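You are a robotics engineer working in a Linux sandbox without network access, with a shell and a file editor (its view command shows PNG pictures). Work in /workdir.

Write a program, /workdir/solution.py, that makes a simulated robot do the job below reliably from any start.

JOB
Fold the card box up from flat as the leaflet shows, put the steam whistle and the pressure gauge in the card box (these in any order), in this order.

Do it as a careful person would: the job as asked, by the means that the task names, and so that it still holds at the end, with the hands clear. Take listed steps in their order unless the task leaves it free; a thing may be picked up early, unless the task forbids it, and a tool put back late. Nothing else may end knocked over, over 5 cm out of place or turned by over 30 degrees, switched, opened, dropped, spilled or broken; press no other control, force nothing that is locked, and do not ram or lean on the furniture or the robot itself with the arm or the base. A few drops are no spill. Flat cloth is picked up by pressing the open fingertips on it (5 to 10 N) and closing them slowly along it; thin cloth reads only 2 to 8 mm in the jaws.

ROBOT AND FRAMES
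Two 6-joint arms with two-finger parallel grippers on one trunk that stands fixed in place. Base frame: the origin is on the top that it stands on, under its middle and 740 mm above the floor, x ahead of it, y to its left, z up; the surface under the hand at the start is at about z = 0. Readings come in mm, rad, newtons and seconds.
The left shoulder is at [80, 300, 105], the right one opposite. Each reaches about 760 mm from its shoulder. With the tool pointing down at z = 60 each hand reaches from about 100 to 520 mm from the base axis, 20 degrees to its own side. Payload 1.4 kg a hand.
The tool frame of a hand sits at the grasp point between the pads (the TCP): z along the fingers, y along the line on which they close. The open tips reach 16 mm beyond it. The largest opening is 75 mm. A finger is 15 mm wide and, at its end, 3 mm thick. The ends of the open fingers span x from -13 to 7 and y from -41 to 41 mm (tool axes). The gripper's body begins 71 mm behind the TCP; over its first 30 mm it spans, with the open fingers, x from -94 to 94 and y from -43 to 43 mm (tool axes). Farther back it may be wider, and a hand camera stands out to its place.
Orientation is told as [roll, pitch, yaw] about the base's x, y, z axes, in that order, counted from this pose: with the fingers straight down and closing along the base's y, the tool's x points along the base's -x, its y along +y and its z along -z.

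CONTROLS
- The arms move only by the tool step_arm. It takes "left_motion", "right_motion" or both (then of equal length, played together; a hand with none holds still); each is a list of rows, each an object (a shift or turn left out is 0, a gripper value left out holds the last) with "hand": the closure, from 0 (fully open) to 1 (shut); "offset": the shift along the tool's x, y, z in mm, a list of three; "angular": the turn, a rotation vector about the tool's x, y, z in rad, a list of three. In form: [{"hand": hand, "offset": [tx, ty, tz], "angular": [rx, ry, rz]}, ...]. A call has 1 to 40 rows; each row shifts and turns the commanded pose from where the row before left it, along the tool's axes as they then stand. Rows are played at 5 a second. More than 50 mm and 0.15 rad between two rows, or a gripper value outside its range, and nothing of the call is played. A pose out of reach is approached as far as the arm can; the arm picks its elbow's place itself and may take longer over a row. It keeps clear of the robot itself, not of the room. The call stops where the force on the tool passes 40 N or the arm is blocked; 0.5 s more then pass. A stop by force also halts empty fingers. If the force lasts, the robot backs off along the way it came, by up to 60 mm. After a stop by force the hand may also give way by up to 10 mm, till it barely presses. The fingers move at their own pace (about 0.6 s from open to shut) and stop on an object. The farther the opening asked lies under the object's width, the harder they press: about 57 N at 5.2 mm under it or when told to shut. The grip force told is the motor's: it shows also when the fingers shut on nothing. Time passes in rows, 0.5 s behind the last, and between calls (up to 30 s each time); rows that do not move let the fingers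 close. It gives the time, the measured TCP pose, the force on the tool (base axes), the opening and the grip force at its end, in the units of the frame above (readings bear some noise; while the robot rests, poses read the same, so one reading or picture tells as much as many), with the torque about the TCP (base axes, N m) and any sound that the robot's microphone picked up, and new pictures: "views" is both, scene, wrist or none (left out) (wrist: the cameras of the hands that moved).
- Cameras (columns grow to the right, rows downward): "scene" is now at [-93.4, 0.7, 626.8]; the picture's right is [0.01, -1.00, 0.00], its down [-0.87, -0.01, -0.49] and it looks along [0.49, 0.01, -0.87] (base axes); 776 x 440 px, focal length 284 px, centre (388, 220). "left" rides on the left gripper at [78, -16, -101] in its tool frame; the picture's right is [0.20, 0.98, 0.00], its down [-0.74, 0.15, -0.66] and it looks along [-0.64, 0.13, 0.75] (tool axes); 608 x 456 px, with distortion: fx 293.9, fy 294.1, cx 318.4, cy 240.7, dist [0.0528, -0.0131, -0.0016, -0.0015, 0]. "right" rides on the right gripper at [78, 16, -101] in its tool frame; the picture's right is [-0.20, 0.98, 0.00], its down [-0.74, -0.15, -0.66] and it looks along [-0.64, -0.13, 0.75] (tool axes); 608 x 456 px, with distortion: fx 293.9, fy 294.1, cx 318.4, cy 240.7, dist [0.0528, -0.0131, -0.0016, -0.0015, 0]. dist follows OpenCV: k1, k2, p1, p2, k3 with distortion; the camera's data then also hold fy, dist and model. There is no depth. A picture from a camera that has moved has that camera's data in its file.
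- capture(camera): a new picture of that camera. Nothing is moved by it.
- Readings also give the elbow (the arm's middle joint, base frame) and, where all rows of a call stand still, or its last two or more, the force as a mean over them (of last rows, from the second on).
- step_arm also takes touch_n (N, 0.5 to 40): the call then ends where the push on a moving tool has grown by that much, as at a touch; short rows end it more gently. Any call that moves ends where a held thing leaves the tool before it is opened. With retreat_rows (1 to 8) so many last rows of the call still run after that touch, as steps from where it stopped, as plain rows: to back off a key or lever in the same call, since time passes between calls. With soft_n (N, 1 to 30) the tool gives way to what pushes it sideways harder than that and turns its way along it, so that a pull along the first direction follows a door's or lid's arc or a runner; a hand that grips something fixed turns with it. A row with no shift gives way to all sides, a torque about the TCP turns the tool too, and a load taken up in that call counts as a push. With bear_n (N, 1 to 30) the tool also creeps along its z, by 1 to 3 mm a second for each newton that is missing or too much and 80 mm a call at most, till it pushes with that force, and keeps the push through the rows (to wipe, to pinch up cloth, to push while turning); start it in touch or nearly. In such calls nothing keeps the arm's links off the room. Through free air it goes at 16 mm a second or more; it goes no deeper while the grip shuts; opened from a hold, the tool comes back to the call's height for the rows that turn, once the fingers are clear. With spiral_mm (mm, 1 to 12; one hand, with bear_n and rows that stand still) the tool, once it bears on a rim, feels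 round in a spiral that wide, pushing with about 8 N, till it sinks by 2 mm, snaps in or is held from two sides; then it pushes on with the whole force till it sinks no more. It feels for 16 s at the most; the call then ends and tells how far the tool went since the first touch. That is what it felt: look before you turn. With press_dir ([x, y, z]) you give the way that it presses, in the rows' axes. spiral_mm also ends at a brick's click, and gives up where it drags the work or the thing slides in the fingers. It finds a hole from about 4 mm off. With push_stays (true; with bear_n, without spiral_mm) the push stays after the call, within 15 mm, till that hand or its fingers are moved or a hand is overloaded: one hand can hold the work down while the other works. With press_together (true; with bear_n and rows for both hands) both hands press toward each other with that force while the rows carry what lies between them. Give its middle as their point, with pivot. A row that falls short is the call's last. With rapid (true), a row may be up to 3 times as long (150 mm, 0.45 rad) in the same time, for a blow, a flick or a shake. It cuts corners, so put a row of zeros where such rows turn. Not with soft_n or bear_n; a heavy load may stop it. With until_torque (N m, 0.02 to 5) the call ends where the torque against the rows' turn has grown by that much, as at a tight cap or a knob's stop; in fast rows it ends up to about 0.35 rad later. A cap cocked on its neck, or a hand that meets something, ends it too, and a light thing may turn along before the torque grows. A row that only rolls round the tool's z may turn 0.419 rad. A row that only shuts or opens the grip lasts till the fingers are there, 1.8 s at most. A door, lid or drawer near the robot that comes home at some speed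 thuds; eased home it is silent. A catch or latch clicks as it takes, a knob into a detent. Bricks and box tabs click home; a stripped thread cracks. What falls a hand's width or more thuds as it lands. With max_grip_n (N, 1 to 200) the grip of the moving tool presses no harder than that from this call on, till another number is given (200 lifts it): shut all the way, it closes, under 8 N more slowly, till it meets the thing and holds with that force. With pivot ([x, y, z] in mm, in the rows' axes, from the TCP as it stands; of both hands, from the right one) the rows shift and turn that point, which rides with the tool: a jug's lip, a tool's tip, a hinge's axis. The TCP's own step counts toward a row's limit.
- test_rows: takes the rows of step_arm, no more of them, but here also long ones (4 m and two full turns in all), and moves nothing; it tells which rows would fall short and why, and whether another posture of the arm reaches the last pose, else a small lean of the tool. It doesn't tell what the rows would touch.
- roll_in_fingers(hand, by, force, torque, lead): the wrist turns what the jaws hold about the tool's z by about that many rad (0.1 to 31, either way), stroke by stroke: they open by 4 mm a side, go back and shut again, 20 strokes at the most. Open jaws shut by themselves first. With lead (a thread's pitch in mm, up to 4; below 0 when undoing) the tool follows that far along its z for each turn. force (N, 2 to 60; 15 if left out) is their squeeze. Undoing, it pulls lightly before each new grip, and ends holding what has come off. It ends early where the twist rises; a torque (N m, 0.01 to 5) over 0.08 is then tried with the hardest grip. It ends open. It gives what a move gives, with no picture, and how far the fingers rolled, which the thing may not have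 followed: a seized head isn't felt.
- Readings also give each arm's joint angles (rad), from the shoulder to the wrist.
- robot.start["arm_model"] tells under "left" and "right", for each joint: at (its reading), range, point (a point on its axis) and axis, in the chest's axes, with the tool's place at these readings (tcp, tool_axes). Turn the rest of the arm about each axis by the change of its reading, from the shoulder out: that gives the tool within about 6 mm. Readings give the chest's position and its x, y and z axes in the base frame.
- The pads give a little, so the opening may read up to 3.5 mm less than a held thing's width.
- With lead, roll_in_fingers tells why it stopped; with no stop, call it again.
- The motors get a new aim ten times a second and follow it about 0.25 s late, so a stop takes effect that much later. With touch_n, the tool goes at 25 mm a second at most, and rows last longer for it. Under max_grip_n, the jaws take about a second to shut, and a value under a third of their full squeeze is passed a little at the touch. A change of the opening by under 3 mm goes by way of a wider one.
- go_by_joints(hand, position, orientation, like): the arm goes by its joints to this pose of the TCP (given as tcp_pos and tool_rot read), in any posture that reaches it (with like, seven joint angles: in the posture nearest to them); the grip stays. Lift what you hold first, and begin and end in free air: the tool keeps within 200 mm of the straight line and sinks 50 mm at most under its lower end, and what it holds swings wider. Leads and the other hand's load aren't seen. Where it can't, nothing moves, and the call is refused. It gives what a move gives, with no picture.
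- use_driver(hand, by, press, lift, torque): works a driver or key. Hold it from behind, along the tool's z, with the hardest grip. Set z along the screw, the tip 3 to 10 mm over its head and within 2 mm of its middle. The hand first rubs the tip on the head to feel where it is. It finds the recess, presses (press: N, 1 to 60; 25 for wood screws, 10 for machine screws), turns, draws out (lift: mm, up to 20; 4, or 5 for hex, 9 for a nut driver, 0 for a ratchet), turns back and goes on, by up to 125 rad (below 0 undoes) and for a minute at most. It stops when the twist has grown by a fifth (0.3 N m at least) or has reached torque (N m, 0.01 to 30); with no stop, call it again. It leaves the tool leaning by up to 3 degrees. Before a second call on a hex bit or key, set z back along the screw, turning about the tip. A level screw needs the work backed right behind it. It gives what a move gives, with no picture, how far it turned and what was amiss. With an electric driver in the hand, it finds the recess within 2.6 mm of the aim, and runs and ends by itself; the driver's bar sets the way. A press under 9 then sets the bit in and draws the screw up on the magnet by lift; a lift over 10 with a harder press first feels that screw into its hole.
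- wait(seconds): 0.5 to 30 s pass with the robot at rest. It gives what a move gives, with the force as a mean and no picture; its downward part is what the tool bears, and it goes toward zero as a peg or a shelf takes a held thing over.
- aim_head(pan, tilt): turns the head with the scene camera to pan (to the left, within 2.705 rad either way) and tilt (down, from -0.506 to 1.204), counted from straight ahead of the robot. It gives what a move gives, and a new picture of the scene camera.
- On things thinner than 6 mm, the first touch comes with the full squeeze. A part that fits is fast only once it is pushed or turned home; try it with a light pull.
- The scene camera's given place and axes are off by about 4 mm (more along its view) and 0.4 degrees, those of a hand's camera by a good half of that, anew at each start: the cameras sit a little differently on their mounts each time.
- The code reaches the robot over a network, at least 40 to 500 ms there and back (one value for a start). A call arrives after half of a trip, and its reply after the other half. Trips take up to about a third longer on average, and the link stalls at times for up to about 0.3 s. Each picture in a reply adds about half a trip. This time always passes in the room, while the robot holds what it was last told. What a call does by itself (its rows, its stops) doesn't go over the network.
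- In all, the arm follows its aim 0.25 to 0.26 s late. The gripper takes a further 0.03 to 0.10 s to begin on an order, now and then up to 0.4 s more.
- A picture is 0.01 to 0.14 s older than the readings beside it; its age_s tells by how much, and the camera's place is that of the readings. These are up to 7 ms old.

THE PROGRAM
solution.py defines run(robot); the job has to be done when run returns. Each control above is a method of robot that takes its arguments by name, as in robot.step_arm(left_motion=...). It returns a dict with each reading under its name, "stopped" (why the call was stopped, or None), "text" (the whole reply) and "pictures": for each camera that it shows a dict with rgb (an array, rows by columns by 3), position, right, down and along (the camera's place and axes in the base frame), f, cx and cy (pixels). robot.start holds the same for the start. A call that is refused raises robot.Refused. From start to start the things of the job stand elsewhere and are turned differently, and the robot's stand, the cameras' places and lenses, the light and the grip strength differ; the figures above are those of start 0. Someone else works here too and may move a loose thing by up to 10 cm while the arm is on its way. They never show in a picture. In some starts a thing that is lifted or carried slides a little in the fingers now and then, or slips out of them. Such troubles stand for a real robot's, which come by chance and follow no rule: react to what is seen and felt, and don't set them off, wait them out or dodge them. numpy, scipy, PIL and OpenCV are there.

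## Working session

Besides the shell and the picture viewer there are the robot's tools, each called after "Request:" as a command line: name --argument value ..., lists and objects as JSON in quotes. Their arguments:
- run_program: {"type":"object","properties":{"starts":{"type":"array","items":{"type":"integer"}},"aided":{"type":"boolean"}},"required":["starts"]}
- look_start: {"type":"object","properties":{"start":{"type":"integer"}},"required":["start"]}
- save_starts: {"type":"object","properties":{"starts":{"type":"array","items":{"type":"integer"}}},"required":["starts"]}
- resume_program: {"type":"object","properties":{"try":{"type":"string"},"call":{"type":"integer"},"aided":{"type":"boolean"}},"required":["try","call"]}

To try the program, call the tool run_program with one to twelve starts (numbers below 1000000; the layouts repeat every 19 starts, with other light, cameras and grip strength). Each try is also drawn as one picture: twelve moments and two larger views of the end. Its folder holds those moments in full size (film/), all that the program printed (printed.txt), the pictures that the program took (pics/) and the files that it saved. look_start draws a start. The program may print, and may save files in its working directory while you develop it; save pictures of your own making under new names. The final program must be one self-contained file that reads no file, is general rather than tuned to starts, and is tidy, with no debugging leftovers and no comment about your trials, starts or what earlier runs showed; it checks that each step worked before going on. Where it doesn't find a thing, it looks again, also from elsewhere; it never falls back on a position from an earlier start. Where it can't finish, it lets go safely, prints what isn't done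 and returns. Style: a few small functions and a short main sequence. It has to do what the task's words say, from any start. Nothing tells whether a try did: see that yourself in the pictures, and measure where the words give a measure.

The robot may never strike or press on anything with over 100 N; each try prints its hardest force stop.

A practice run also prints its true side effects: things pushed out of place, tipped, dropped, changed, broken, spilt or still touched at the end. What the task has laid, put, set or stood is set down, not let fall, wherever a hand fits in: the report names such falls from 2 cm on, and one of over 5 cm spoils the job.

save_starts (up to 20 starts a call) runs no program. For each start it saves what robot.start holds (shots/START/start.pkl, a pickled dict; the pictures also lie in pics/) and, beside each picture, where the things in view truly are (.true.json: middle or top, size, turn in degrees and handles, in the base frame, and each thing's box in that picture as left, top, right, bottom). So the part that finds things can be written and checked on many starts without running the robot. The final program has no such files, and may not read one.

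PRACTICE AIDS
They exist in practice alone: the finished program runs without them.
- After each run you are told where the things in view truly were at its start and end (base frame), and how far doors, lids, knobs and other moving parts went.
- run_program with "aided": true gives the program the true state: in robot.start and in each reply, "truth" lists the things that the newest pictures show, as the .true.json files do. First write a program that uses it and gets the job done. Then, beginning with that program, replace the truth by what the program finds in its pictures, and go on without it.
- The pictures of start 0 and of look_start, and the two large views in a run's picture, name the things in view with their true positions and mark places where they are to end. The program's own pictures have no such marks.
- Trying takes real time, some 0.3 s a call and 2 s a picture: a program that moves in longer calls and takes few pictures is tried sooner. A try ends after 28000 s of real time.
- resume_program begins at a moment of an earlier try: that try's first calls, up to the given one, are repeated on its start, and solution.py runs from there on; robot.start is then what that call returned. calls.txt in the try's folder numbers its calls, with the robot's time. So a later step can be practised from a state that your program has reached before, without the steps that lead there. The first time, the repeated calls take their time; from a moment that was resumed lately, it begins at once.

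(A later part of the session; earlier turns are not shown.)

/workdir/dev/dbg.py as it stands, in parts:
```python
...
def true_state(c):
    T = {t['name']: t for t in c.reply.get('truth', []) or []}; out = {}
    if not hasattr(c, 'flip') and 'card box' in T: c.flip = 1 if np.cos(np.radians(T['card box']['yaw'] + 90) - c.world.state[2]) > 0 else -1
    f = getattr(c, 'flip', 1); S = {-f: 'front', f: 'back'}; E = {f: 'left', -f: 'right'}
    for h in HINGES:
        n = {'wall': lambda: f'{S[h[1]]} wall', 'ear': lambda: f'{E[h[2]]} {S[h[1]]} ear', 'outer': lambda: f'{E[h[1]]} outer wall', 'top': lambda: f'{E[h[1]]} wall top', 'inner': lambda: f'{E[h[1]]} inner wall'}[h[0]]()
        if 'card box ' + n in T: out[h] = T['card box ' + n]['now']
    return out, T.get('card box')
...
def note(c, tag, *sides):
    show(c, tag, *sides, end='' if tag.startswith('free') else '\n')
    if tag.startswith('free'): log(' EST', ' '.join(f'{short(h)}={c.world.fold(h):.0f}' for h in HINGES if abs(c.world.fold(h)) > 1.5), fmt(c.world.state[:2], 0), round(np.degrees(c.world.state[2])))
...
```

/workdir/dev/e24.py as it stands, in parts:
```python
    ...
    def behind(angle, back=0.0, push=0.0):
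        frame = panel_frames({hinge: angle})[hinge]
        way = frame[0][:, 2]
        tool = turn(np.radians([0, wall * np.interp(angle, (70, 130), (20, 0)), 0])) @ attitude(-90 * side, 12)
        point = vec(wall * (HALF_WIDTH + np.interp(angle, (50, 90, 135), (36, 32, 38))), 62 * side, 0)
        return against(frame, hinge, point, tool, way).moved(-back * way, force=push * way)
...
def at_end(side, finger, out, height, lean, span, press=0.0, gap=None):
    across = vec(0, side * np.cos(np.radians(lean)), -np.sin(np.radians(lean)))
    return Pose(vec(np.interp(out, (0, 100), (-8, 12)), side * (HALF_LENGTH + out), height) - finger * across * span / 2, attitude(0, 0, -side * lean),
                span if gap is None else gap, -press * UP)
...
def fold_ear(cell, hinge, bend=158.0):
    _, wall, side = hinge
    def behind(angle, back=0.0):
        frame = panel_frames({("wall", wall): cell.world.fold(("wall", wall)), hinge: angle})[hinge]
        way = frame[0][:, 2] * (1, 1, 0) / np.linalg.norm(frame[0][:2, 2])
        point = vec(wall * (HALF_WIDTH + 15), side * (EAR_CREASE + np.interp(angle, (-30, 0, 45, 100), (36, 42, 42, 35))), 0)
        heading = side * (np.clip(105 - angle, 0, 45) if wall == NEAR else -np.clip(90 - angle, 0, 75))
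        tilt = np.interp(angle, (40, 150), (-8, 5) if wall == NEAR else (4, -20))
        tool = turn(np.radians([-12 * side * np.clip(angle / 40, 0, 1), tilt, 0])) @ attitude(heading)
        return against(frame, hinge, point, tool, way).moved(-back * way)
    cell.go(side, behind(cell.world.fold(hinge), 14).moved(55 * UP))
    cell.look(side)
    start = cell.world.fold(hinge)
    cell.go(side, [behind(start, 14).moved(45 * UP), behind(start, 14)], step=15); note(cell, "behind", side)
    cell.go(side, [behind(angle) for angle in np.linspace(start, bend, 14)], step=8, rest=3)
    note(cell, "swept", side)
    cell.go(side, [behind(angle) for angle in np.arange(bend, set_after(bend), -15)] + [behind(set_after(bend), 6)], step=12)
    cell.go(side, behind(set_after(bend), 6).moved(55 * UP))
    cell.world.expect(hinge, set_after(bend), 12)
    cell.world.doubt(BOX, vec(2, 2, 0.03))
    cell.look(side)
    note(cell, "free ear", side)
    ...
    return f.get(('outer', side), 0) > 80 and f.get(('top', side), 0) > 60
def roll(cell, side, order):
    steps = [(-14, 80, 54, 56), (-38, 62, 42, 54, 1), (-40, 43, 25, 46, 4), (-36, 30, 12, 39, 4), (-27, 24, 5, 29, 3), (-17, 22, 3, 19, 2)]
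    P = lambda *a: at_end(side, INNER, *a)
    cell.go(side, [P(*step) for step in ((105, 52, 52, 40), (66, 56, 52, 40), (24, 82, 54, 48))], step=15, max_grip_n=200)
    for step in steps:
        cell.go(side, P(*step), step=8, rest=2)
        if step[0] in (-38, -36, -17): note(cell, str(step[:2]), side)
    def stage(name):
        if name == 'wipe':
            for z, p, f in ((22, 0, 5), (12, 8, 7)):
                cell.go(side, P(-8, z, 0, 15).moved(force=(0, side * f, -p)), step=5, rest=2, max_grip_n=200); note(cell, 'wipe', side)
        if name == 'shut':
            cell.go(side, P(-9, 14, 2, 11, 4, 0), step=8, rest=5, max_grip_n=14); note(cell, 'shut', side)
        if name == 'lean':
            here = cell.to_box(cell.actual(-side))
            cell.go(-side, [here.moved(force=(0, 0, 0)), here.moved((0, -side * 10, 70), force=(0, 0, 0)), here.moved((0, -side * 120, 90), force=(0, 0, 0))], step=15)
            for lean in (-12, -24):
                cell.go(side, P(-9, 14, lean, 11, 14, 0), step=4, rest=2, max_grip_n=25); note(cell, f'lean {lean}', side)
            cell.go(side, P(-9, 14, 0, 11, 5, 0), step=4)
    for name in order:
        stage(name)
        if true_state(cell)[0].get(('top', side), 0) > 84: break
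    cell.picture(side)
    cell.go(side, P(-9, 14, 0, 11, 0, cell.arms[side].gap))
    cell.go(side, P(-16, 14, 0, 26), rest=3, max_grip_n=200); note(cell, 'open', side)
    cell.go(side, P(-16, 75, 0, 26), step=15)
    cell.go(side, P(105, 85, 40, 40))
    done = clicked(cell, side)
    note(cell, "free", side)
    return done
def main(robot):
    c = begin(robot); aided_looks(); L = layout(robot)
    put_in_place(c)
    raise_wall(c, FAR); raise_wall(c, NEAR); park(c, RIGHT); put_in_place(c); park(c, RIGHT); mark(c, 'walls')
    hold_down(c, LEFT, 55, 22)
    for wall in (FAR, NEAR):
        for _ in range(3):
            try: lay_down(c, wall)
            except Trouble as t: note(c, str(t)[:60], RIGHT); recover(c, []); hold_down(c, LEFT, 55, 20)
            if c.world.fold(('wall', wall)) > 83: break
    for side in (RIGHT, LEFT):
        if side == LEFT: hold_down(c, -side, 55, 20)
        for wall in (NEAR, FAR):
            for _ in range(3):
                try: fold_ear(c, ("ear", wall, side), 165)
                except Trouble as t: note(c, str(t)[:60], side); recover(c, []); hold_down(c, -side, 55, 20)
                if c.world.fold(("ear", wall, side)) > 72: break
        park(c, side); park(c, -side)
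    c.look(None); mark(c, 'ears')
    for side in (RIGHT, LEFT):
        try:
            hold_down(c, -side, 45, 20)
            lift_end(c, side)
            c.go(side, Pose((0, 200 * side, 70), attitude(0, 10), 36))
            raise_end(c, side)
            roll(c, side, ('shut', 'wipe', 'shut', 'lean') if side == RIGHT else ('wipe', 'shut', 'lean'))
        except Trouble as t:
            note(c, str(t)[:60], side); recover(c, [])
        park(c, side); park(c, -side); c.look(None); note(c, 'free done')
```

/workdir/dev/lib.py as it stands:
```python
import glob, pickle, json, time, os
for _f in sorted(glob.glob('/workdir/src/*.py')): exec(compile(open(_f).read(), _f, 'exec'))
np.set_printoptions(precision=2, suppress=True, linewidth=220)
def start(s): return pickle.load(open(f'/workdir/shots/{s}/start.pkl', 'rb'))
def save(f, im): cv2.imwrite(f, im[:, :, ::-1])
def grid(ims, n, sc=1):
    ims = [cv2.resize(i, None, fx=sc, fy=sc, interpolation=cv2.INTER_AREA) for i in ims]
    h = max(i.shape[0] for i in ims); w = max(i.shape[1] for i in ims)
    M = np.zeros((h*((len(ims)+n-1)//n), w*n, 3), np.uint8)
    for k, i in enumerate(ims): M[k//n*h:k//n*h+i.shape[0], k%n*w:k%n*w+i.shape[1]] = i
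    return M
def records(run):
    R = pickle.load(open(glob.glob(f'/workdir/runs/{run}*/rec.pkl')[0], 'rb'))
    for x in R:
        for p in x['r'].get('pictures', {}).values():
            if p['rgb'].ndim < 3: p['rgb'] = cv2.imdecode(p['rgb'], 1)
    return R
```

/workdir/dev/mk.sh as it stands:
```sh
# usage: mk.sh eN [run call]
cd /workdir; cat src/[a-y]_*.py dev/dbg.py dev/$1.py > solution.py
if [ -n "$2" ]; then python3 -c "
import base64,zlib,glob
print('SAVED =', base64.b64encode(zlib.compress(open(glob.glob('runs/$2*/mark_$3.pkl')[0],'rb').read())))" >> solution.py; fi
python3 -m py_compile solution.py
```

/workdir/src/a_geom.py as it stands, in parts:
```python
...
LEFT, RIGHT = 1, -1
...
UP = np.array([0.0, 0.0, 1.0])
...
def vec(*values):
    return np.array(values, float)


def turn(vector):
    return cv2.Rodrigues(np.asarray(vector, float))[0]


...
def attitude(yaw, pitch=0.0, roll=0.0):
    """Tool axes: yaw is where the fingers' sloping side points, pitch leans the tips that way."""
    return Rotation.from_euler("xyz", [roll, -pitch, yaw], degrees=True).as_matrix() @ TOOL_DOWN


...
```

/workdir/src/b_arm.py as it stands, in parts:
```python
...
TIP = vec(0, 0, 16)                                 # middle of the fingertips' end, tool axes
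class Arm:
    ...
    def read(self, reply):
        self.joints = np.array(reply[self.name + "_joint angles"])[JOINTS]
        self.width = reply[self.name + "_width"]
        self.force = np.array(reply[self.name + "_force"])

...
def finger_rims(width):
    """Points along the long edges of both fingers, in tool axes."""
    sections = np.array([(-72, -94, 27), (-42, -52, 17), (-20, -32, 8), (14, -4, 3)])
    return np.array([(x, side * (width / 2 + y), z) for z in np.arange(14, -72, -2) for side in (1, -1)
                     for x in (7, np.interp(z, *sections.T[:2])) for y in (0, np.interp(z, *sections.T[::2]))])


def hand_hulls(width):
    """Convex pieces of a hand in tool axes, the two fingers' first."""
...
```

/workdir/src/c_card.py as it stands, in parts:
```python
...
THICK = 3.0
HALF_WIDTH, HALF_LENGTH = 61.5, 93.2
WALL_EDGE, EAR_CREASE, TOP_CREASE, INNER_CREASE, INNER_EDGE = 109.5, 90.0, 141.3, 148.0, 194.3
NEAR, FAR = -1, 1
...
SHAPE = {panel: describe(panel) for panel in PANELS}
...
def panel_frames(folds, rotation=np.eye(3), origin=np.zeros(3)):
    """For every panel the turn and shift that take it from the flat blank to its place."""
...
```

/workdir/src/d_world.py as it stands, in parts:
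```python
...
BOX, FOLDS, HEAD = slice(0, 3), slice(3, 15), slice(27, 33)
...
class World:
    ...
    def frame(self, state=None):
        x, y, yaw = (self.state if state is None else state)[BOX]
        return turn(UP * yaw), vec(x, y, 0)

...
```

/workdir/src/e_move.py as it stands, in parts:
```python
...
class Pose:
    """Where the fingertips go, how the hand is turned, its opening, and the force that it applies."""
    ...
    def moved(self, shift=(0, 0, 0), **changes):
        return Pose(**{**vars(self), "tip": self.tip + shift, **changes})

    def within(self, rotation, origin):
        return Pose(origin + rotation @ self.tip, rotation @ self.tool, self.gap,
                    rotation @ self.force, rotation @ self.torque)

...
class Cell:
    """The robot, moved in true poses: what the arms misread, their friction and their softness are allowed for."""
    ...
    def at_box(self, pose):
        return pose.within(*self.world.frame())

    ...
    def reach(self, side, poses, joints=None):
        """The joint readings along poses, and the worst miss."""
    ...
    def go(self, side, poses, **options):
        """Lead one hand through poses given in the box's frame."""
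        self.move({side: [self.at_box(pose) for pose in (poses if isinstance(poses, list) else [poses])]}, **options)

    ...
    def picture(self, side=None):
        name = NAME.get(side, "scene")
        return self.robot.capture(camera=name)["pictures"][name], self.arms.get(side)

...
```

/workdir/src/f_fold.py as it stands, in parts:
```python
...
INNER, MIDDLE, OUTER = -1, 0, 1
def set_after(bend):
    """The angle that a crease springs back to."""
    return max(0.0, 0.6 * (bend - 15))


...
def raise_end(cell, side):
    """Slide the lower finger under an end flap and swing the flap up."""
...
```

```bash
cd /workdir && grep -h -E '^\[(swept|free ear)' runs/040*/log.txt | sed 's/ EST.*//; s/ box.*//; s/#[0-9]* //' | cut -c1-130; python3 - <<'E'
exec(open('dev/lib.py').read())
# clearance between finger and wall in the sweep
for wall in (NEAR,FAR):
  side=RIGHT;hinge=('ear',wall,side)
  for angle in (60,90,110,130,145,155,165):
    fr=panel_frames({("wall",wall):88,hinge:angle}); frame=fr[hinge]
    way=frame[0][:,2]*(1,1,0)/np.linalg.norm(frame[0][:2,2])
    point=vec(wall*(HALF_WIDTH+15),side*(EAR_CREASE+np.interp(angle,(-30,0,45,100),(36,42,42,35))),0)
    heading=side*(np.clip(105-angle,0,45) if wall==NEAR else -np.clip(90-angle,0,75))
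    tilt=np.interp(angle,(40,150),(-8,5) if wall==NEAR else (4,-20))
    tool=turn(np.radians([-12*side*np.clip(angle/40,0,1),tilt,0]))@attitude(heading)
    rotation,origin=frame; tip=rotation@point+origin; rim=(finger_rims(0)-TIP)@tool.T
    for _ in range(3):
        local=(tip+rim-origin)@rotation; local=local[within(SHAPE[hinge][3],local,1)]
        if len(local): tip=tip-way*local[:,2].max()/(way@rotation[:,2])
    c=local[local[:,2].argmax()]
    print(wall,angle,'tip',tip,'contact h',abs(c[0])-61.5,'L',abs(c[1])-90,'tool z',tool[:,2],'tool x',tool[:,0])
E
```

```text
[swept] 270s | r (-44,-61,16) e(2,-3,-2) F(2,1,0) w=0 | N=86 F=88 enl=-34 efl=-36 enr=160 efr=-36
[free ear] 274s | r (-23,-103,72) e(1,-2,-1) F(1,0,-0) w=0 | N=85 F=88 enl=-34 efl=-36 enr=84 efr=-36
[swept] 288s | r (41,-66,14) e(-2,-7,-3) F(-1,-3,-0) w=0 | N=85 F=81 enl=-34 efl=-36 enr=84 efr=157
[free ear] 292s | r (25,-102,74) e(-1,-1,-1) F(0,0,-1) w=0 | N=85 F=81 enl=-34 efl=-36 enr=84 efr=83
[swept] 318s | l (-44,62,15) e(1,3,-2) F(1,1,1) w=0 | N=84 F=81 enl=160 efl=-36 enr=84 efr=83
[free ear] 322s | l (-25,99,76) e(2,1,-0) F(0,-0,-1) w=0 | N=84 F=81 enl=85 efl=-36 enr=84 efr=83
[swept] 336s | l (46,65,15) e(-1,7,-3) F(-1,1,-0) w=0 | N=84 F=76 enl=85 efl=158 enr=84 efr=83
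[free ear] 340s | l (28,102,75) e(-1,1,-1) F(-0,0,-0) w=0 | N=84 F=75 enl=85 efl=84 enr=84 efr=83
[swept] 269s | r (-42,-60,16) e(3,-2,-1) F(2,-0,-0) w=0 | N=80 F=89 enl=-29 efl=-38 enr=159 efr=-38
[free ear] 273s | r (-30,-96,75) e(-0,-1,-2) F(0,-0,-1) w=0 | N=80 F=89 enl=-29 efl=-38 enr=85 efr=-38
[swept] 287s | r (40,-67,14) e(-2,-8,-3) F(-2,-2,-0) w=0 | N=80 F=81 enl=-29 efl=-38 enr=85 efr=158
[free ear] 291s | r (23,-100,68) e(-0,0,-0) F(0,0,-0) w=0 | N=80 F=82 enl=-29 efl=-38 enr=85 efr=83
[swept] 318s | l (-45,58,16) e(3,-1,-2) F(2,0,-0) w=0 | N=81 F=82 enl=168 efl=-37 enr=85 efr=83
[free ear] 321s | l (-33,95,77) e(-1,1,-0) F(0,1,-0) w=0 | N=81 F=82 enl=90 efl=-37 enr=85 efr=83
[swept] 336s | l (46,66,16) e(-1,7,-2) F(-1,1,1) w=0 | N=81 F=76 enl=90 efl=159 enr=85 efr=83
[free ear] 339s | l (25,101,74) e(-1,1,-1) F(-1,-0,-1) w=0 | N=81 F=75 enl=89 efl=84 enr=85 efr=83
[swept] 230s | r (-42,-61,15) e(3,-3,-2) F(2,1,1) w=0 | N=84 F=90 enl=-37 efl=-39 enr=156 efr=-39
[free ear] 233s | r (-24,-99,76) e(3,-1,2) F(-0,0,-1) w=0 | N=83 F=90 enl=-37 efl=-39 enr=82 efr=-39
[swept] 248s | r (39,-67,14) e(-1,-8,-3) F(-1,-2,1) w=0 | N=83 F=82 enl=-37 efl=-39 enr=82 efr=156
[free ear] 251s | r (25,-103,70) e(0,-2,-0) F(0,-0,-1) w=0 | N=83 F=82 enl=-37 efl=-39 enr=82 efr=83
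[swept] 279s | l (-44,62,17) e(2,3,-0) F(1,0,1) w=0 | N=82 F=82 enl=156 efl=-39 enr=82 efr=83
[free ear] 283s | l (-27,100,76) e(1,1,-1) F(-0,-0,-1) w=0 | N=82 F=82 enl=83 efl=-39 enr=82 efr=83
[swept] 297s | l (47,68,16) e(-0,10,-2) F(-2,1,0) w=0 | N=82 F=75 enl=83 efl=157 enr=82 efr=83
[free ear] 301s | l (29,101,75) e(2,1,1) F(-0,0,-1) w=0 | N=82 F=75 enl=83 efl=84 enr=82 efr=83
-1 60 tip [ -30.16 -114.96   17.68] contact h 18.317117354977484 L 34.25497019914734 tool z [ 0.1   0.21 -0.97] tool x [-0.71  0.7   0.08]
-1 90 tip [-25.77 -95.71  17.76] contact h 17.927380625793617 L 30.299831560600666 tool z [ 0.04  0.21 -0.98] tool x [-0.97  0.26  0.02]
-1 110 tip [-27.03 -83.88  17.66] contact h 17.799074878460928 L 29.380584535351247 tool z [-0.    0.21 -0.98] tool x [-1. -0.  0.]
-1 130 tip [-30.24 -73.45  17.46] contact h 17.995442222845625 L 31.398688633608174 tool z [-0.05  0.21 -0.98] tool x [-1.   -0.    0.05]
-1 145 tip [-35.09 -66.15  17.23] contact h 18.14617375786628 L 33.17627708295235 tool z [-0.08  0.21 -0.98] tool x [-1.   -0.01  0.08]
-1 155 tip [-39.47 -61.9   17.05] contact h 18.18798819304351 L 34.40829245876215 tool z [-0.09  0.21 -0.97] tool x [-1.   -0.01  0.09]
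-1 165 tip [-44.69 -58.41  16.86] contact h 18.173413182829194 L 35.646425658107916 tool z [-0.09  0.21 -0.97] tool x [-1.   -0.01  0.09]
1 60 tip [  29.42 -113.68   17.68] contact h 16.502725431635028 L 47.34616884242084 tool z [ 0.01  0.21 -0.98] tool x [-0.87 -0.49 -0.11]
1 90 tip [ 25.77 -94.11  17.76] contact h 16.47495347593562 L 43.55452300431415 tool z [ 0.12  0.21 -0.97] tool x [-0.99  0.01 -0.12]
1 110 tip [ 26.56 -85.16  17.66] contact h 44.09589820984135 L 20.292760677055853 tool z [ 0.19  0.21 -0.96] tool x [-0.98  0.02 -0.19]
1 130 tip [ 28.35 -75.7   17.46] contact h 45.08059298538825 L 24.884608960380433 tool z [ 0.27  0.21 -0.94] tool x [-0.96  0.03 -0.27]
1 145 tip [ 32.99 -67.61  17.23] contact h 43.2732385823589 L 29.137642072039014 tool z [ 0.32  0.2  -0.92] tool x [-0.95  0.03 -0.32]
1 155 tip [ 36.98 -63.07  17.05] contact h 43.43758537804703 L 31.07000572609134 tool z [ 0.34  0.2  -0.92] tool x [-0.94  0.04 -0.34]
1 165 tip [ 41.52 -59.26  16.86] contact h 43.39913917939424 L 32.836587852019406 tool z [ 0.34  0.2  -0.92] tool x [-0.94  0.04 -0.34]
```

```bash
cd /workdir && cat > dev/hull.py <<'E'
from scipy.spatial import ConvexHull
from scipy.optimize import minimize
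def pts(hull, n=7):
    h=ConvexHull(hull); out=[]
    for s in h.simplices:
        a,b,c=hull[s]
        for i in range(n+1):
            for j in range(n+1-i): out.append(a+(b-a)*i/n+(c-a)*j/n)
    return np.array(out)
_cache={}
def cloud(p):
    g=round(p.gap)
    if g not in _cache: _cache[g]=np.vstack([pts(h) for h in hand_hulls(g)])
    return (_cache[g]-TIP)@p.tool.T+p.tip
from scipy.spatial import cKDTree
def clearance(p,q): return cKDTree(cloud(p)).query(cloud(q))[0].min()
def mkcell(s=0, box=(262,0,0)):
    class R: start=globals()['start'](s)
    c=Cell(R); c.world.state[BOX]=box; return c
E
python3 - <<'E'
exec(open('dev/lib.py').read()); exec(open('dev/hull.py').read())
c=mkcell()
for side in (RIGHT,):
 for wall,hd,tl in ((NEAR,0,5),(FAR,0,-40),(FAR,25,-36),(FAR,35,-33)):
  hinge=('ear',wall,side); print('--',wall,hd,tl); j=None
  hold=Pose((-6,-side*55,THICK),attitude(0,10,20*side))
  for angle in (-35,0,45,90,110,130,145,165):
    fr=panel_frames({("wall",wall):88,hinge:angle}); frame=fr[hinge]
    way=frame[0][:,2]*(1,1,0)/np.linalg.norm(frame[0][:2,2])
    point=vec(wall*(HALF_WIDTH+12),side*(EAR_CREASE+np.interp(angle,(-30,0,45,100),(36,42,42,38))),0)
    heading=side*(np.clip(105-angle,0,45) if wall==NEAR else np.interp(angle,(15,90,120),(-75,0,hd)))
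    tilt=np.interp(angle,(40,150),(-8,5)) if wall==NEAR else np.interp(angle,(40,90,140),(4,-10,tl))
    tool=turn(np.radians([-12*side*np.clip(angle/40,0,1),tilt,0]))@attitude(heading)
    rotation,origin=frame; tip=rotation@point+origin; rim=(finger_rims(0)-TIP)@tool.T
    for _ in range(3):
        local=(tip+rim-origin)@rotation; local=local[within(SHAPE[hinge][3],local,1)]
        if len(local): tip=tip-way*local[:,2].max()/(way@rotation[:,2])
    k=local[local[:,2].argmax()]; h,L=abs(k[0])-61.5,abs(k[1])-90
    p=Pose(tip,tool); path,miss=c.reach(side,[c.at_box(p)],j); j=path[0]; cl=cloud(p)
    print(angle,'tip',tip,f'h {h:.0f} L {L:.0f} torque {1.5*(0.4*angle+9)*np.sin(np.radians(angle-90))*h/L:.0f} miss {miss:.1f} holder {clearance(p,hold):.0f} lowest body {cl[np.linalg.norm(cl-tip,axis=1)>95][:,2].min():.0f}',j)
E
```

```text
-- -1 0 5
-35 tip [-103.21 -105.02   12.73] h 43 L 35 torque 7 miss 0.0 holder 85 lowest body 83 [ 1.   -0.26  2.43  0.9   1.69  1.78]
0 tip [ -78.55 -132.     13.44] h 34 L 51 torque -9 miss 0.0 holder 103 lowest body 83 [ 0.81 -0.29  2.45  0.89  1.67  1.6 ]
45 tip [ -35.08 -122.55   14.49] h 14 L 46 torque -9 miss 0.0 holder 119 lowest body 70 [ 0.56 -0.24  2.46  0.7   1.46  1.35]
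90 tip [-23.22 -95.71  14.84] h 15 L 33 torque 0 miss 0.0 holder 102 lowest body 74 [0.63 0.01 2.22 0.75 1.42 0.9 ]
110 tip [-24.11 -82.85  14.76] h 15 L 32 torque 12 miss 0.0 holder 89 lowest body 75 [0.68 0.1  2.13 0.79 1.41 0.69]
130 tip [-27.84 -71.52  14.54] h 15 L 34 torque 26 miss 0.0 holder 78 lowest body 72 [0.7  0.14 2.08 0.81 1.38 0.71]
145 tip [-33.26 -63.69  14.3 ] h 15 L 36 torque 34 miss 0.0 holder 70 lowest body 69 [0.72 0.17 2.06 0.83 1.36 0.73]
165 tip [-43.81 -55.51  13.89] h 15 L 39 torque 43 miss 0.0 holder 62 lowest body 68 [0.76 0.17 2.07 0.82 1.36 0.77]
-- 1 0 -40
-35 tip [  91.22 -113.42   12.73] h 43 L 36 torque 7 miss 0.0 holder 45 lowest body 76 [ 0.63  0.52  1.55  1.12  1.53 -0.68]
0 tip [  70.41 -132.     13.44] h 37 L 47 torque -10 miss 0.0 holder 64 lowest body 77 [ 0.62  0.42  1.7   1.07  1.53 -0.69]
45 tip [  35.21 -122.67   14.49] h 14 L 49 torque -8 miss 0.0 holder 77 lowest body 83 [ 0.55  0.24  1.93  0.89  1.37 -0.23]
90 tip [ 23.22 -94.15  14.84] h 13 L 46 torque 0 miss 0.0 holder 100 lowest body 86 [0.61 0.07 2.14 0.66 1.5  0.62]
110 tip [ 24.41 -82.02  14.76] h 44 L 28 torque 42 miss 0.0 holder 88 lowest body 70 [ 0.73 -0.04  2.29  0.47  1.67  0.71]
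130 tip [ 29.96 -69.    14.54] h 16 L 38 torque 25 miss 0.0 holder 74 lowest body 39 [ 0.86 -0.1   2.4   0.28  1.87  0.77]
145 tip [ 36.89 -61.15  14.3 ] h 17 L 39 torque 35 miss 0.0 holder 67 lowest body 23 [ 0.91 -0.1   2.45  0.16  1.97  0.78]
165 tip [ 48.75 -54.19  13.89] h 17 L 40 torque 45 miss 0.0 holder 61 lowest body 23 [ 0.89 -0.05  2.4   0.15  1.96  0.76]
-- 1 25 -36
-35 tip [  91.22 -113.42   12.73] h 43 L 36 torque 7 miss 0.0 holder 45 lowest body 76 [ 0.63  0.52  1.55  1.12  1.53 -0.68]
0 tip [  70.41 -132.     13.44] h 37 L 47 torque -10 miss 0.0 holder 64 lowest body 77 [ 0.62  0.42  1.7   1.07  1.53 -0.69]
45 tip [  35.21 -122.67   14.49] h 14 L 49 torque -8 miss 0.0 holder 77 lowest body 83 [ 0.55  0.24  1.93  0.89  1.37 -0.23]
90 tip [ 23.22 -94.15  14.84] h 13 L 46 torque 0 miss 0.0 holder 100 lowest body 86 [0.61 0.07 2.14 0.66 1.5  0.62]
110 tip [ 24.95 -80.52  14.76] h 16 L 35 torque 12 miss 0.0 holder 87 lowest body 77 [ 0.69 -0.05  2.3   0.48  1.63  0.97]
130 tip [ 30.46 -68.39  14.54] h 16 L 36 torque 27 miss 0.0 holder 76 lowest body 56 [ 0.79 -0.12  2.43  0.3   1.79  1.16]
145 tip [ 37.04 -61.04  14.3 ] h 17 L 37 torque 37 miss 0.0 holder 69 lowest body 42 [ 0.83 -0.12  2.47  0.2   1.88  1.17]
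165 tip [ 48.17 -54.35  13.89] h 17 L 38 torque 48 miss 0.0 holder 62 lowest body 41 [ 0.82 -0.07  2.42  0.19  1.87  1.16]
-- 1 35 -33
-35 tip [  91.22 -113.42   12.73] h 43 L 36 torque 7 miss 0.0 holder 45 lowest body 76 [ 0.63  0.52  1.55  1.12  1.53 -0.68]
0 tip [  70.41 -132.     13.44] h 37 L 47 torque -10 miss 0.0 holder 64 lowest body 77 [ 0.62  0.42  1.7   1.07  1.53 -0.69]
45 tip [  35.21 -122.67   14.49] h 14 L 49 torque -8 miss 0.0 holder 77 lowest body 83 [ 0.55  0.24  1.93  0.89  1.37 -0.23]
90 tip [ 23.22 -94.15  14.84] h 13 L 46 torque 0 miss 0.0 holder 100 lowest body 86 [0.61 0.07 2.14 0.66 1.5  0.62]
110 tip [ 24.74 -81.11  14.76] h 13 L 45 torque 8 miss 0.0 holder 89 lowest body 77 [ 0.67 -0.05  2.3   0.5   1.61  1.07]
130 tip [ 30.74 -68.06  14.54] h 16 L 35 torque 27 miss 0.0 holder 68 lowest body 65 [ 0.75 -0.12  2.42  0.33  1.75  1.32]
145 tip [ 37.18 -60.95  14.3 ] h 16 L 36 torque 38 miss 0.0 holder 61 lowest body 56 [ 0.8  -0.12  2.46  0.24  1.82  1.33]
165 tip [ 48.02 -54.39  13.89] h 16 L 37 torque 48 miss 0.0 holder 50 lowest body 56 [ 0.78 -0.07  2.41  0.23  1.82  1.32]
```

```bash
cd /workdir && python3 - <<'E'
s=open('dev/e24.py').read()
s=s.replace("point = vec(wall * (HALF_WIDTH + 15), side * (EAR_CREASE + np.interp(angle, (-30, 0, 45, 100), (36, 42, 42, 35))), 0)","point = vec(wall * (HALF_WIDTH + 13), side * (EAR_CREASE + np.interp(angle, (-30, 0, 45, 100), (36, 42, 42, 37))), 0)")
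s=s.replace("else -np.clip(90 - angle, 0, 75))","else np.interp(angle, (15, 90, 120), (-75, 0, 35)))")
s=s.replace("tilt = np.interp(angle, (40, 150), (-8, 5) if wall == NEAR else (4, -20))","tilt = np.interp(angle, (40, 90, 140), (-8, -2, 5) if wall == NEAR else (4, -10, -33))")
s=s.replace("""    cell.go(side, [behind(angle) for angle in np.arange(bend, set_after(bend), -15)] + [behind(set_after(bend), 6)], step=12)
    cell.go(side, behind(set_after(bend), 6).moved(55 * UP))""","""    cell.go(side, [behind(angle) for angle in np.arange(bend, set_after(bend), -15)] + [behind(set_after(bend), 6), behind(set_after(bend), 6).moved(55 * UP)], step=12)""")
s=s.replace("if true_state(cell)[0].get(('top', side), 0) > 84: break","f = true_state(cell)[0]\n        if f.get(('top', side), 0) > 80 and f.get(('inner', side), 0) > 80 and name != 'wipe': break")
s=s.replace("('shut', 'wipe', 'shut', 'lean') if side == RIGHT else ('wipe', 'shut', 'lean')","('shut', 'wipe', 'shut', 'hard', 'wipe')")
s=s.replace("        if name == 'lean':","        if name == 'hard':\n            cell.go(side, P(-9, 10, 2, 11, 8, 0), step=8, rest=5, max_grip_n=200); note(cell, 'hard', side)\n        if name == 'lean':")
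s=s.replace("""    cell.go(side, P(-16, 75, 0, 26), step=15)
""","""    cell.go(side, [P(-30, 20, 10, 56), P(-30, 85, 10, 66)], step=12)
""")
s=s.replace("""            raise_end(c, side)
            roll(c, side, ('shut', 'wipe', 'shut', 'hard', 'wipe'))""","""            raise_end(c, side)
            if not roll(c, side, ('shut', 'wipe', 'shut', 'hard', 'wipe')) and L != 0:
                roll(c, side, ('shut', 'wipe', 'shut'), True)""")
s=s.replace("def roll(cell, side, order):","def roll(cell, side, order, again=False):")
s=s.replace("""    cell.go(side, [P(*step) for step in ((105, 52, 52, 40), (66, 56, 52, 40), (24, 82, 54, 48))], step=15, max_grip_n=200)
""","""    if again:
        O = lambda *a: at_end(side, OUTER, *a)
        cell.go(side, [O(75, 60, 45, 70), O(70, 16, 45, 70), O(25, 16, 45, 70), O(3, 22, 42, 70)], step=10, max_grip_n=200); note(cell, 'again', side)
        cell.picture(None); steps = steps[1:]
    else:
        cell.go(side, [P(*step) for step in ((105, 52, 52, 40), (66, 56, 52, 40), (24, 82, 54, 48))], step=15, max_grip_n=200)
""")
open('dev/e25.py','w').write(s)
E
sh dev/mk.sh e25 && python3 dev/dry.py 0
```

```text
89 lines; 201 calls

[free done] 201s #201 |  EST N=86 F=86 enl=90 efl=90 enr=90 efr=90 ol=48 tl=14 il=16 or=48 tr=14 ir=16 (262,0) 0
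```

Request:
run_program --starts '[0,9,10]' --aided true

```text
start 0: the program ran to its end; ended at 468 s after 288 calls; force stops 0; side effects: none; picture: runs/041_start0/film.png
truly, at the start (base frame, mm): card box middle [286.0, -50.0, 2.0], turned -73.0 degrees; steam whistle middle [429.0, 269.0, 14.0], turned 179.0 degrees; card box inside top [290.0, -49.0, 3.0], turned -73.0 degrees; pressure gauge middle [302.0, -314.0, 12.0], turned -52.0 degrees; card box right inner wall middle [335.0, -214.0, 2.0], turned to 0.0 degrees (shut 90.0, open 0.0); card box right wall top middle [327.0, -189.0, 2.0], turned to 0.0 degrees (shut 90.0, open 0.0); card box right outer wall middle [319.0, -162.0, 2.0], turned to 0.0 degrees (shut 90.0, open 0.0); card box right back ear middle [400.0, -138.0, 2.0], turned to 0.0 degrees (shut 90.0, open 0.0); card box right front ear middle [238.0, -186.0, 2.0], turned to 0.0 degrees (shut 90.0, open 0.0); card box left back ear middle [333.0, 86.0, 2.0], turned to 0.0 degrees (shut 90.0, open 0.0); card box left inner wall middle [237.0, 115.0, 2.0], turned to 0.0 degrees (shut 90.0, open 0.0); card box left wall top middle [244.0, 89.0, 2.0], turned to 0.0 degrees (shut 90.0, open 0.0); card box back wall middle [368.0, -25.0, 2.0], turned to 0.0 degrees (shut 90.0, open 0.0); card box left outer wall middle [252.0, 63.0, 2.0], turned to 0.0 degrees (shut 90.0, open 0.0); card box front wall middle [204.0, -74.0, 2.0], turned to 0.0 degrees (shut 90.0, open 0.0); box leaflet middle [605.0, 37.0, 133.0], turned -88.0 degrees
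truly, at the end (base frame, mm): card box middle [252.0, 7.0, 2.0], turned -88.0 degrees; steam whistle middle [429.0, 269.0, 14.0], turned 179.0 degrees; card box inside top [256.0, 7.0, 3.0], turned -88.0 degrees; pressure gauge middle [302.0, -314.0, 12.0], turned -52.0 degrees; card box right wall top middle [257.0, -123.0, 37.0], turned to 36.8 degrees (shut 90.0, open 0.0); card box right inner wall middle [256.0, -103.0, 53.0], turned to 69.5 degrees (shut 90.0, open 0.0); card box left wall top middle [248.0, 97.0, 51.0], turned to 70.1 degrees (shut 90.0, open 0.0); card box left outer wall middle [248.0, 100.0, 26.0], turned to 89.5 degrees (shut 90.0, open 0.0); card box right outer wall middle [256.0, -104.0, 18.0], turned to 42.4 degrees (shut 90.0, open 0.0); card box left inner wall middle [248.0, 92.0, 28.0], turned to 105.1 degrees (shut 90.0, open 0.0); card box left front ear middle [212.0, 95.0, 26.0], turned to 89.5 degrees (shut 90.0, open 0.0); card box right back ear middle [292.0, -84.0, 26.0], turned to 84.3 degrees (shut 90.0, open 0.0); card box back wall middle [315.0, 9.0, 26.0], turned to 86.0 degrees (shut 90.0, open 0.0); card box front wall middle [189.0, 4.0, 26.0], turned to 86.0 degrees (shut 90.0, open 0.0); box leaflet middle [605.0, 37.0, 133.0], turned -88.0 degrees
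truly, parts that move: card box right inner wall turns from 90 (shut) to 0 (open) degrees: 0 at the start, 0 to 120.1 on the way, 69.5 at the end; card box right wall top turns from 90 (shut) to 0 (open) degrees: 0 at the start, 0 to 67.3 on the way, 36.8 at the end; card box right outer wall turns from 90 (shut) to 0 (open) degrees: 0 at the start, -0.2 to 92 on the way, 42.4 at the end; card box right back ear turns from 90 (shut) to 0 (open) degrees: 0 at the start, -39.8 to 159 on the way, 84.3 at the end; card box right front ear turns from 90 (shut) to 0 (open) degrees: 0 at the start, -52.5 to 152.8 on the way, 81.8 at the end; card box left back ear turns from 90 (shut) to 0 (open) degrees: 0 at the start, -39.8 to 156.7 on the way, 89.5 at the end; card box left inner wall turns from 90 (shut) to 0 (open) degrees: 0 at the start, -0.5 to 111.1 on the way, 105.1 at the end; card box left wall top turns from 90 (shut) to 0 (open) degrees: 0 at the start, 0 to 98.3 on the way, 70.1 at the end

start 9: the program ran to its end; ended at 595 s after 375 calls; force stops 0; side effects: none; picture: runs/041_start9/film.png
truly, at the start (base frame, mm): card box middle [280.0, -25.0, 2.0], turned -89.0 degrees; steam whistle middle [399.0, 304.0, 14.0], turned 128.0 degrees; card box inside top [284.0, -25.0, 3.0], turned -89.0 degrees; pressure gauge middle [306.0, -299.0, 12.0], turned 131.0 degrees; card box right inner wall middle [284.0, -196.0, 2.0], turned to 0.0 degrees (shut 90.0, open 0.0); card box right back ear middle [367.0, -140.0, 2.0], turned to 0.0 degrees (shut 90.0, open 0.0); card box right wall top middle [283.0, -170.0, 2.0], turned to 0.0 degrees (shut 90.0, open 0.0); card box right outer wall middle [283.0, -142.0, 2.0], turned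 to 0.0 degrees (shut 90.0, open 0.0); card box left inner wall middle [276.0, 147.0, 2.0], turned to 0.0 degrees (shut 90.0, open 0.0); card box left back ear middle [362.0, 94.0, 2.0], turned to 0.0 degrees (shut 90.0, open 0.0); card box left wall top middle [277.0, 120.0, 2.0], turned to 0.0 degrees (shut 90.0, open 0.0); box leaflet middle [498.0, -62.0, 133.0], turned -90.0 degrees; card box left outer wall middle [277.0, 93.0, 2.0], turned to 0.0 degrees (shut 90.0, open 0.0); card box right front ear middle [198.0, -143.0, 2.0], turned to 0.0 degrees (shut 90.0, open 0.0); card box back wall middle [366.0, -23.0, 2.0], turned to -0.0 degrees (shut 90.0, open 0.0); card box left front ear middle [193.0, 90.0, 2.0], turned to 0.0 degrees (shut 90.0, open 0.0)
truly, at the end (base frame, mm): card box middle [257.0, -5.0, 2.0], turned -94.0 degrees; steam whistle middle [399.0, 304.0, 14.0], turned 128.0 degrees; card box inside top [261.0, -5.0, 3.0], turned -94.0 degrees; pressure gauge middle [306.0, -299.0, 12.0], turned 131.0 degrees; card box right wall top middle [247.0, -135.0, 36.0], turned to 36.9 degrees (shut 90.0, open 0.0); card box left wall top middle [266.0, 121.0, 41.0], turned to 19.2 degrees (shut 90.0, open 0.0); card box right inner wall middle [248.0, -116.0, 52.0], turned to 68.7 degrees (shut 90.0, open 0.0); card box left inner wall middle [265.0, 107.0, 63.0], turned to 60.1 degrees (shut 90.0, open 0.0); card box right outer wall middle [248.0, -116.0, 17.0], turned to 40.3 degrees (shut 90.0, open 0.0); card box right back ear middle [285.0, -99.0, 25.0], turned to 84.7 degrees (shut 90.0, open 0.0); card box left outer wall middle [265.0, 104.0, 20.0], turned to 49.6 degrees (shut 90.0, open 0.0); card box left back ear middle [299.0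, 84.0, 25.0], turned to 86.0 degrees (shut 90.0, open 0.0); card box left front ear middle [228.0, 90.0, 26.0], turned to 85.3 degrees (shut 90.0, open 0.0); card box right front ear middle [214.0, -95.0, 26.0], turned to 81.9 degrees (shut 90.0, open 0.0); card box back wall middle [318.0, -9.0, 26.0], turned to 89.0 degrees (shut 90.0, open 0.0); box leaflet middle [498.0, -62.0, 133.0], turned -90.0 degrees
truly, parts that move: card box right inner wall turns from 90 (shut) to 0 (open) degrees: 0 at the start, 0 to 119.4 on the way, 68.7 at the end; card box right back ear turns from 90 (shut) to 0 (open) degrees: 0 at the start, -78.2 to 144.6 on the way, 84.7 at the end; card box right wall top turns from 90 (shut) to 0 (open) degrees: 0 at the start, 0 to 68.5 on the way, 36.9 at the end; card box right outer wall turns from 90 (shut) to 0 (open) degrees: 0 at the start, -0.2 to 92.4 on the way, 40.3 at the end; card box left inner wall turns from 90 (shut) to 0 (open) degrees: 0 at the start, 0 to 110 on the way, 60.1 at the end; card box left back ear turns from 90 (shut) to 0 (open) degrees: 0 at the start, -78.2 to 149.1 on the way, 86 at the end; card box left wall top turns from 90 (shut) to 0 (open) degrees: 0 at the start, 0 to 97.1 on the way, 19.2 at the end; card box left outer wall turns from 90 (shut) to 0 (open) degrees: 0 at the start, -0.2 to 90.6 on the way, 49.6 at the end

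start 10: the program ran to its end; ended at 607 s after 410 calls; force stops 0; side effects: none; picture: runs/041_start10/film.png
truly, at the start (base frame, mm): card box middle [266.0, -48.0, 2.0], turned 77.0 degrees; steam whistle middle [401.0, 269.0, 14.0], turned 136.0 degrees; card box inside top [262.0, -47.0, 3.0], turned 77.0 degrees; pressure gauge middle [406.0, -393.0, 12.0], turned 114.0 degrees; card box left front ear middle [322.0, -181.0, 2.0], turned to 0.0 degrees (shut 90.0, open 0.0); card box left inner wall middle [227.0, -216.0, 2.0], turned to 0.0 degrees (shut 90.0, open 0.0); card box right inner wall middle [305.0, 119.0, 2.0], turned to 0.0 degrees (shut 90.0, open 0.0); card box left wall top middle [234.0, -189.0, 2.0], turned to 0.0 degrees (shut 90.0, open 0.0); card box left outer wall middle [240.0, -163.0, 2.0], turned to 0.0 degrees (shut 90.0, open 0.0); card box right wall top middle [299.0, 93.0, 2.0], turned to 0.0 degrees (shut 90.0, open 0.0); card box front wall middle [350.0, -68.0, 2.0], turned to 0.0 degrees (shut 90.0, open 0.0); card box right front ear middle [375.0, 47.0, 2.0], turned to 0.0 degrees (shut 90.0, open 0.0); card box right outer wall middle [293.0, 66.0, 2.0], turned to 0.0 degrees (shut 90.0, open 0.0); card box right back ear middle [210.0, 84.0, 2.0], turned to 0.0 degrees (shut 90.0, open 0.0); card box left back ear middle [158.0, -143.0, 2.0], turned to 0.0 degrees (shut 90.0, open 0.0); box leaflet middle [588.0, 1.0, 133.0], turned -91.0 degrees
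truly, at the end (base frame, mm): card box middle [257.0, -12.0, 2.0], turned 88.0 degrees; steam whistle middle [401.0, 269.0, 14.0], turned 136.0 degrees; card box inside top [253.0, -12.0, 3.0], turned 88.0 degrees; pressure gauge middle [406.0, -393.0, 12.0], turned 114.0 degrees; card box right inner wall middle [261.0, 117.0, 61.0], turned to 42.9 degrees (shut 90.0, open 0.0); card box right wall top middle [261.0, 120.0, 35.0], turned to 19.5 degrees (shut 90.0, open 0.0); card box left wall top middle [255.0, -102.0, 50.0], turned to 89.3 degrees (shut 90.0, open 0.0); card box left outer wall middle [254.0, -106.0, 26.0], turned to 89.3 degrees (shut 90.0, open 0.0); card box left inner wall middle [255.0, -99.0, 26.0], turned to 89.9 degrees (shut 90.0, open 0.0); card box right outer wall middle [261.0, 100.0, 17.0], turned to 39.1 degrees (shut 90.0, open 0.0); card box right front ear middle [297.0, 81.0, 27.0], turned to 81.2 degrees (shut 90.0, open 0.0); card box right back ear middle [223.0, 81.0, 27.0], turned to 84.9 degrees (shut 90.0, open 0.0); card box front wall middle [321.0, -14.0, 26.0], turned to 84.8 degrees (shut 90.0, open 0.0); card box back wall middle [194.0, -10.0, 26.0], turned to 85.1 degrees (shut 90.0, open 0.0); box leaflet middle [588.0, 1.0, 133.0], turned -91.0 degrees
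truly, parts that move: card box left front ear turns from 90 (shut) to 0 (open) degrees: 0 at the start, -78 to 150.9 on the way, 89.5 at the end; card box left inner wall turns from 90 (shut) to 0 (open) degrees: 0 at the start, 0 to 100.5 on the way, 89.9 at the end; card box right inner wall turns from 90 (shut) to 0 (open) degrees: 0 at the start, 0 to 90.3 on the way, 42.9 at the end; card box left wall top turns from 90 (shut) to 0 (open) degrees: 0 at the start, 0 to 98.2 on the way, 89.3 at the end; card box left outer wall turns from 90 (shut) to 0 (open) degrees: 0 at the start, -0.2 to 90.7 on the way, 89.3 at the end; card box right wall top turns from 90 (shut) to 0 (open) degrees: 0 at the start, -0.8 to 95.6 on the way, 19.5 at the end; card box front wall turns from 90 (shut) to 0 (open) degrees: 0 at the start, 0 to 160.8 on the way, 84.8 at the end; card box right front ear turns from 90 (shut) to 0 (open) degrees: 0 at the start, -78 to 153.4 on the way, 81.2 at the end
```

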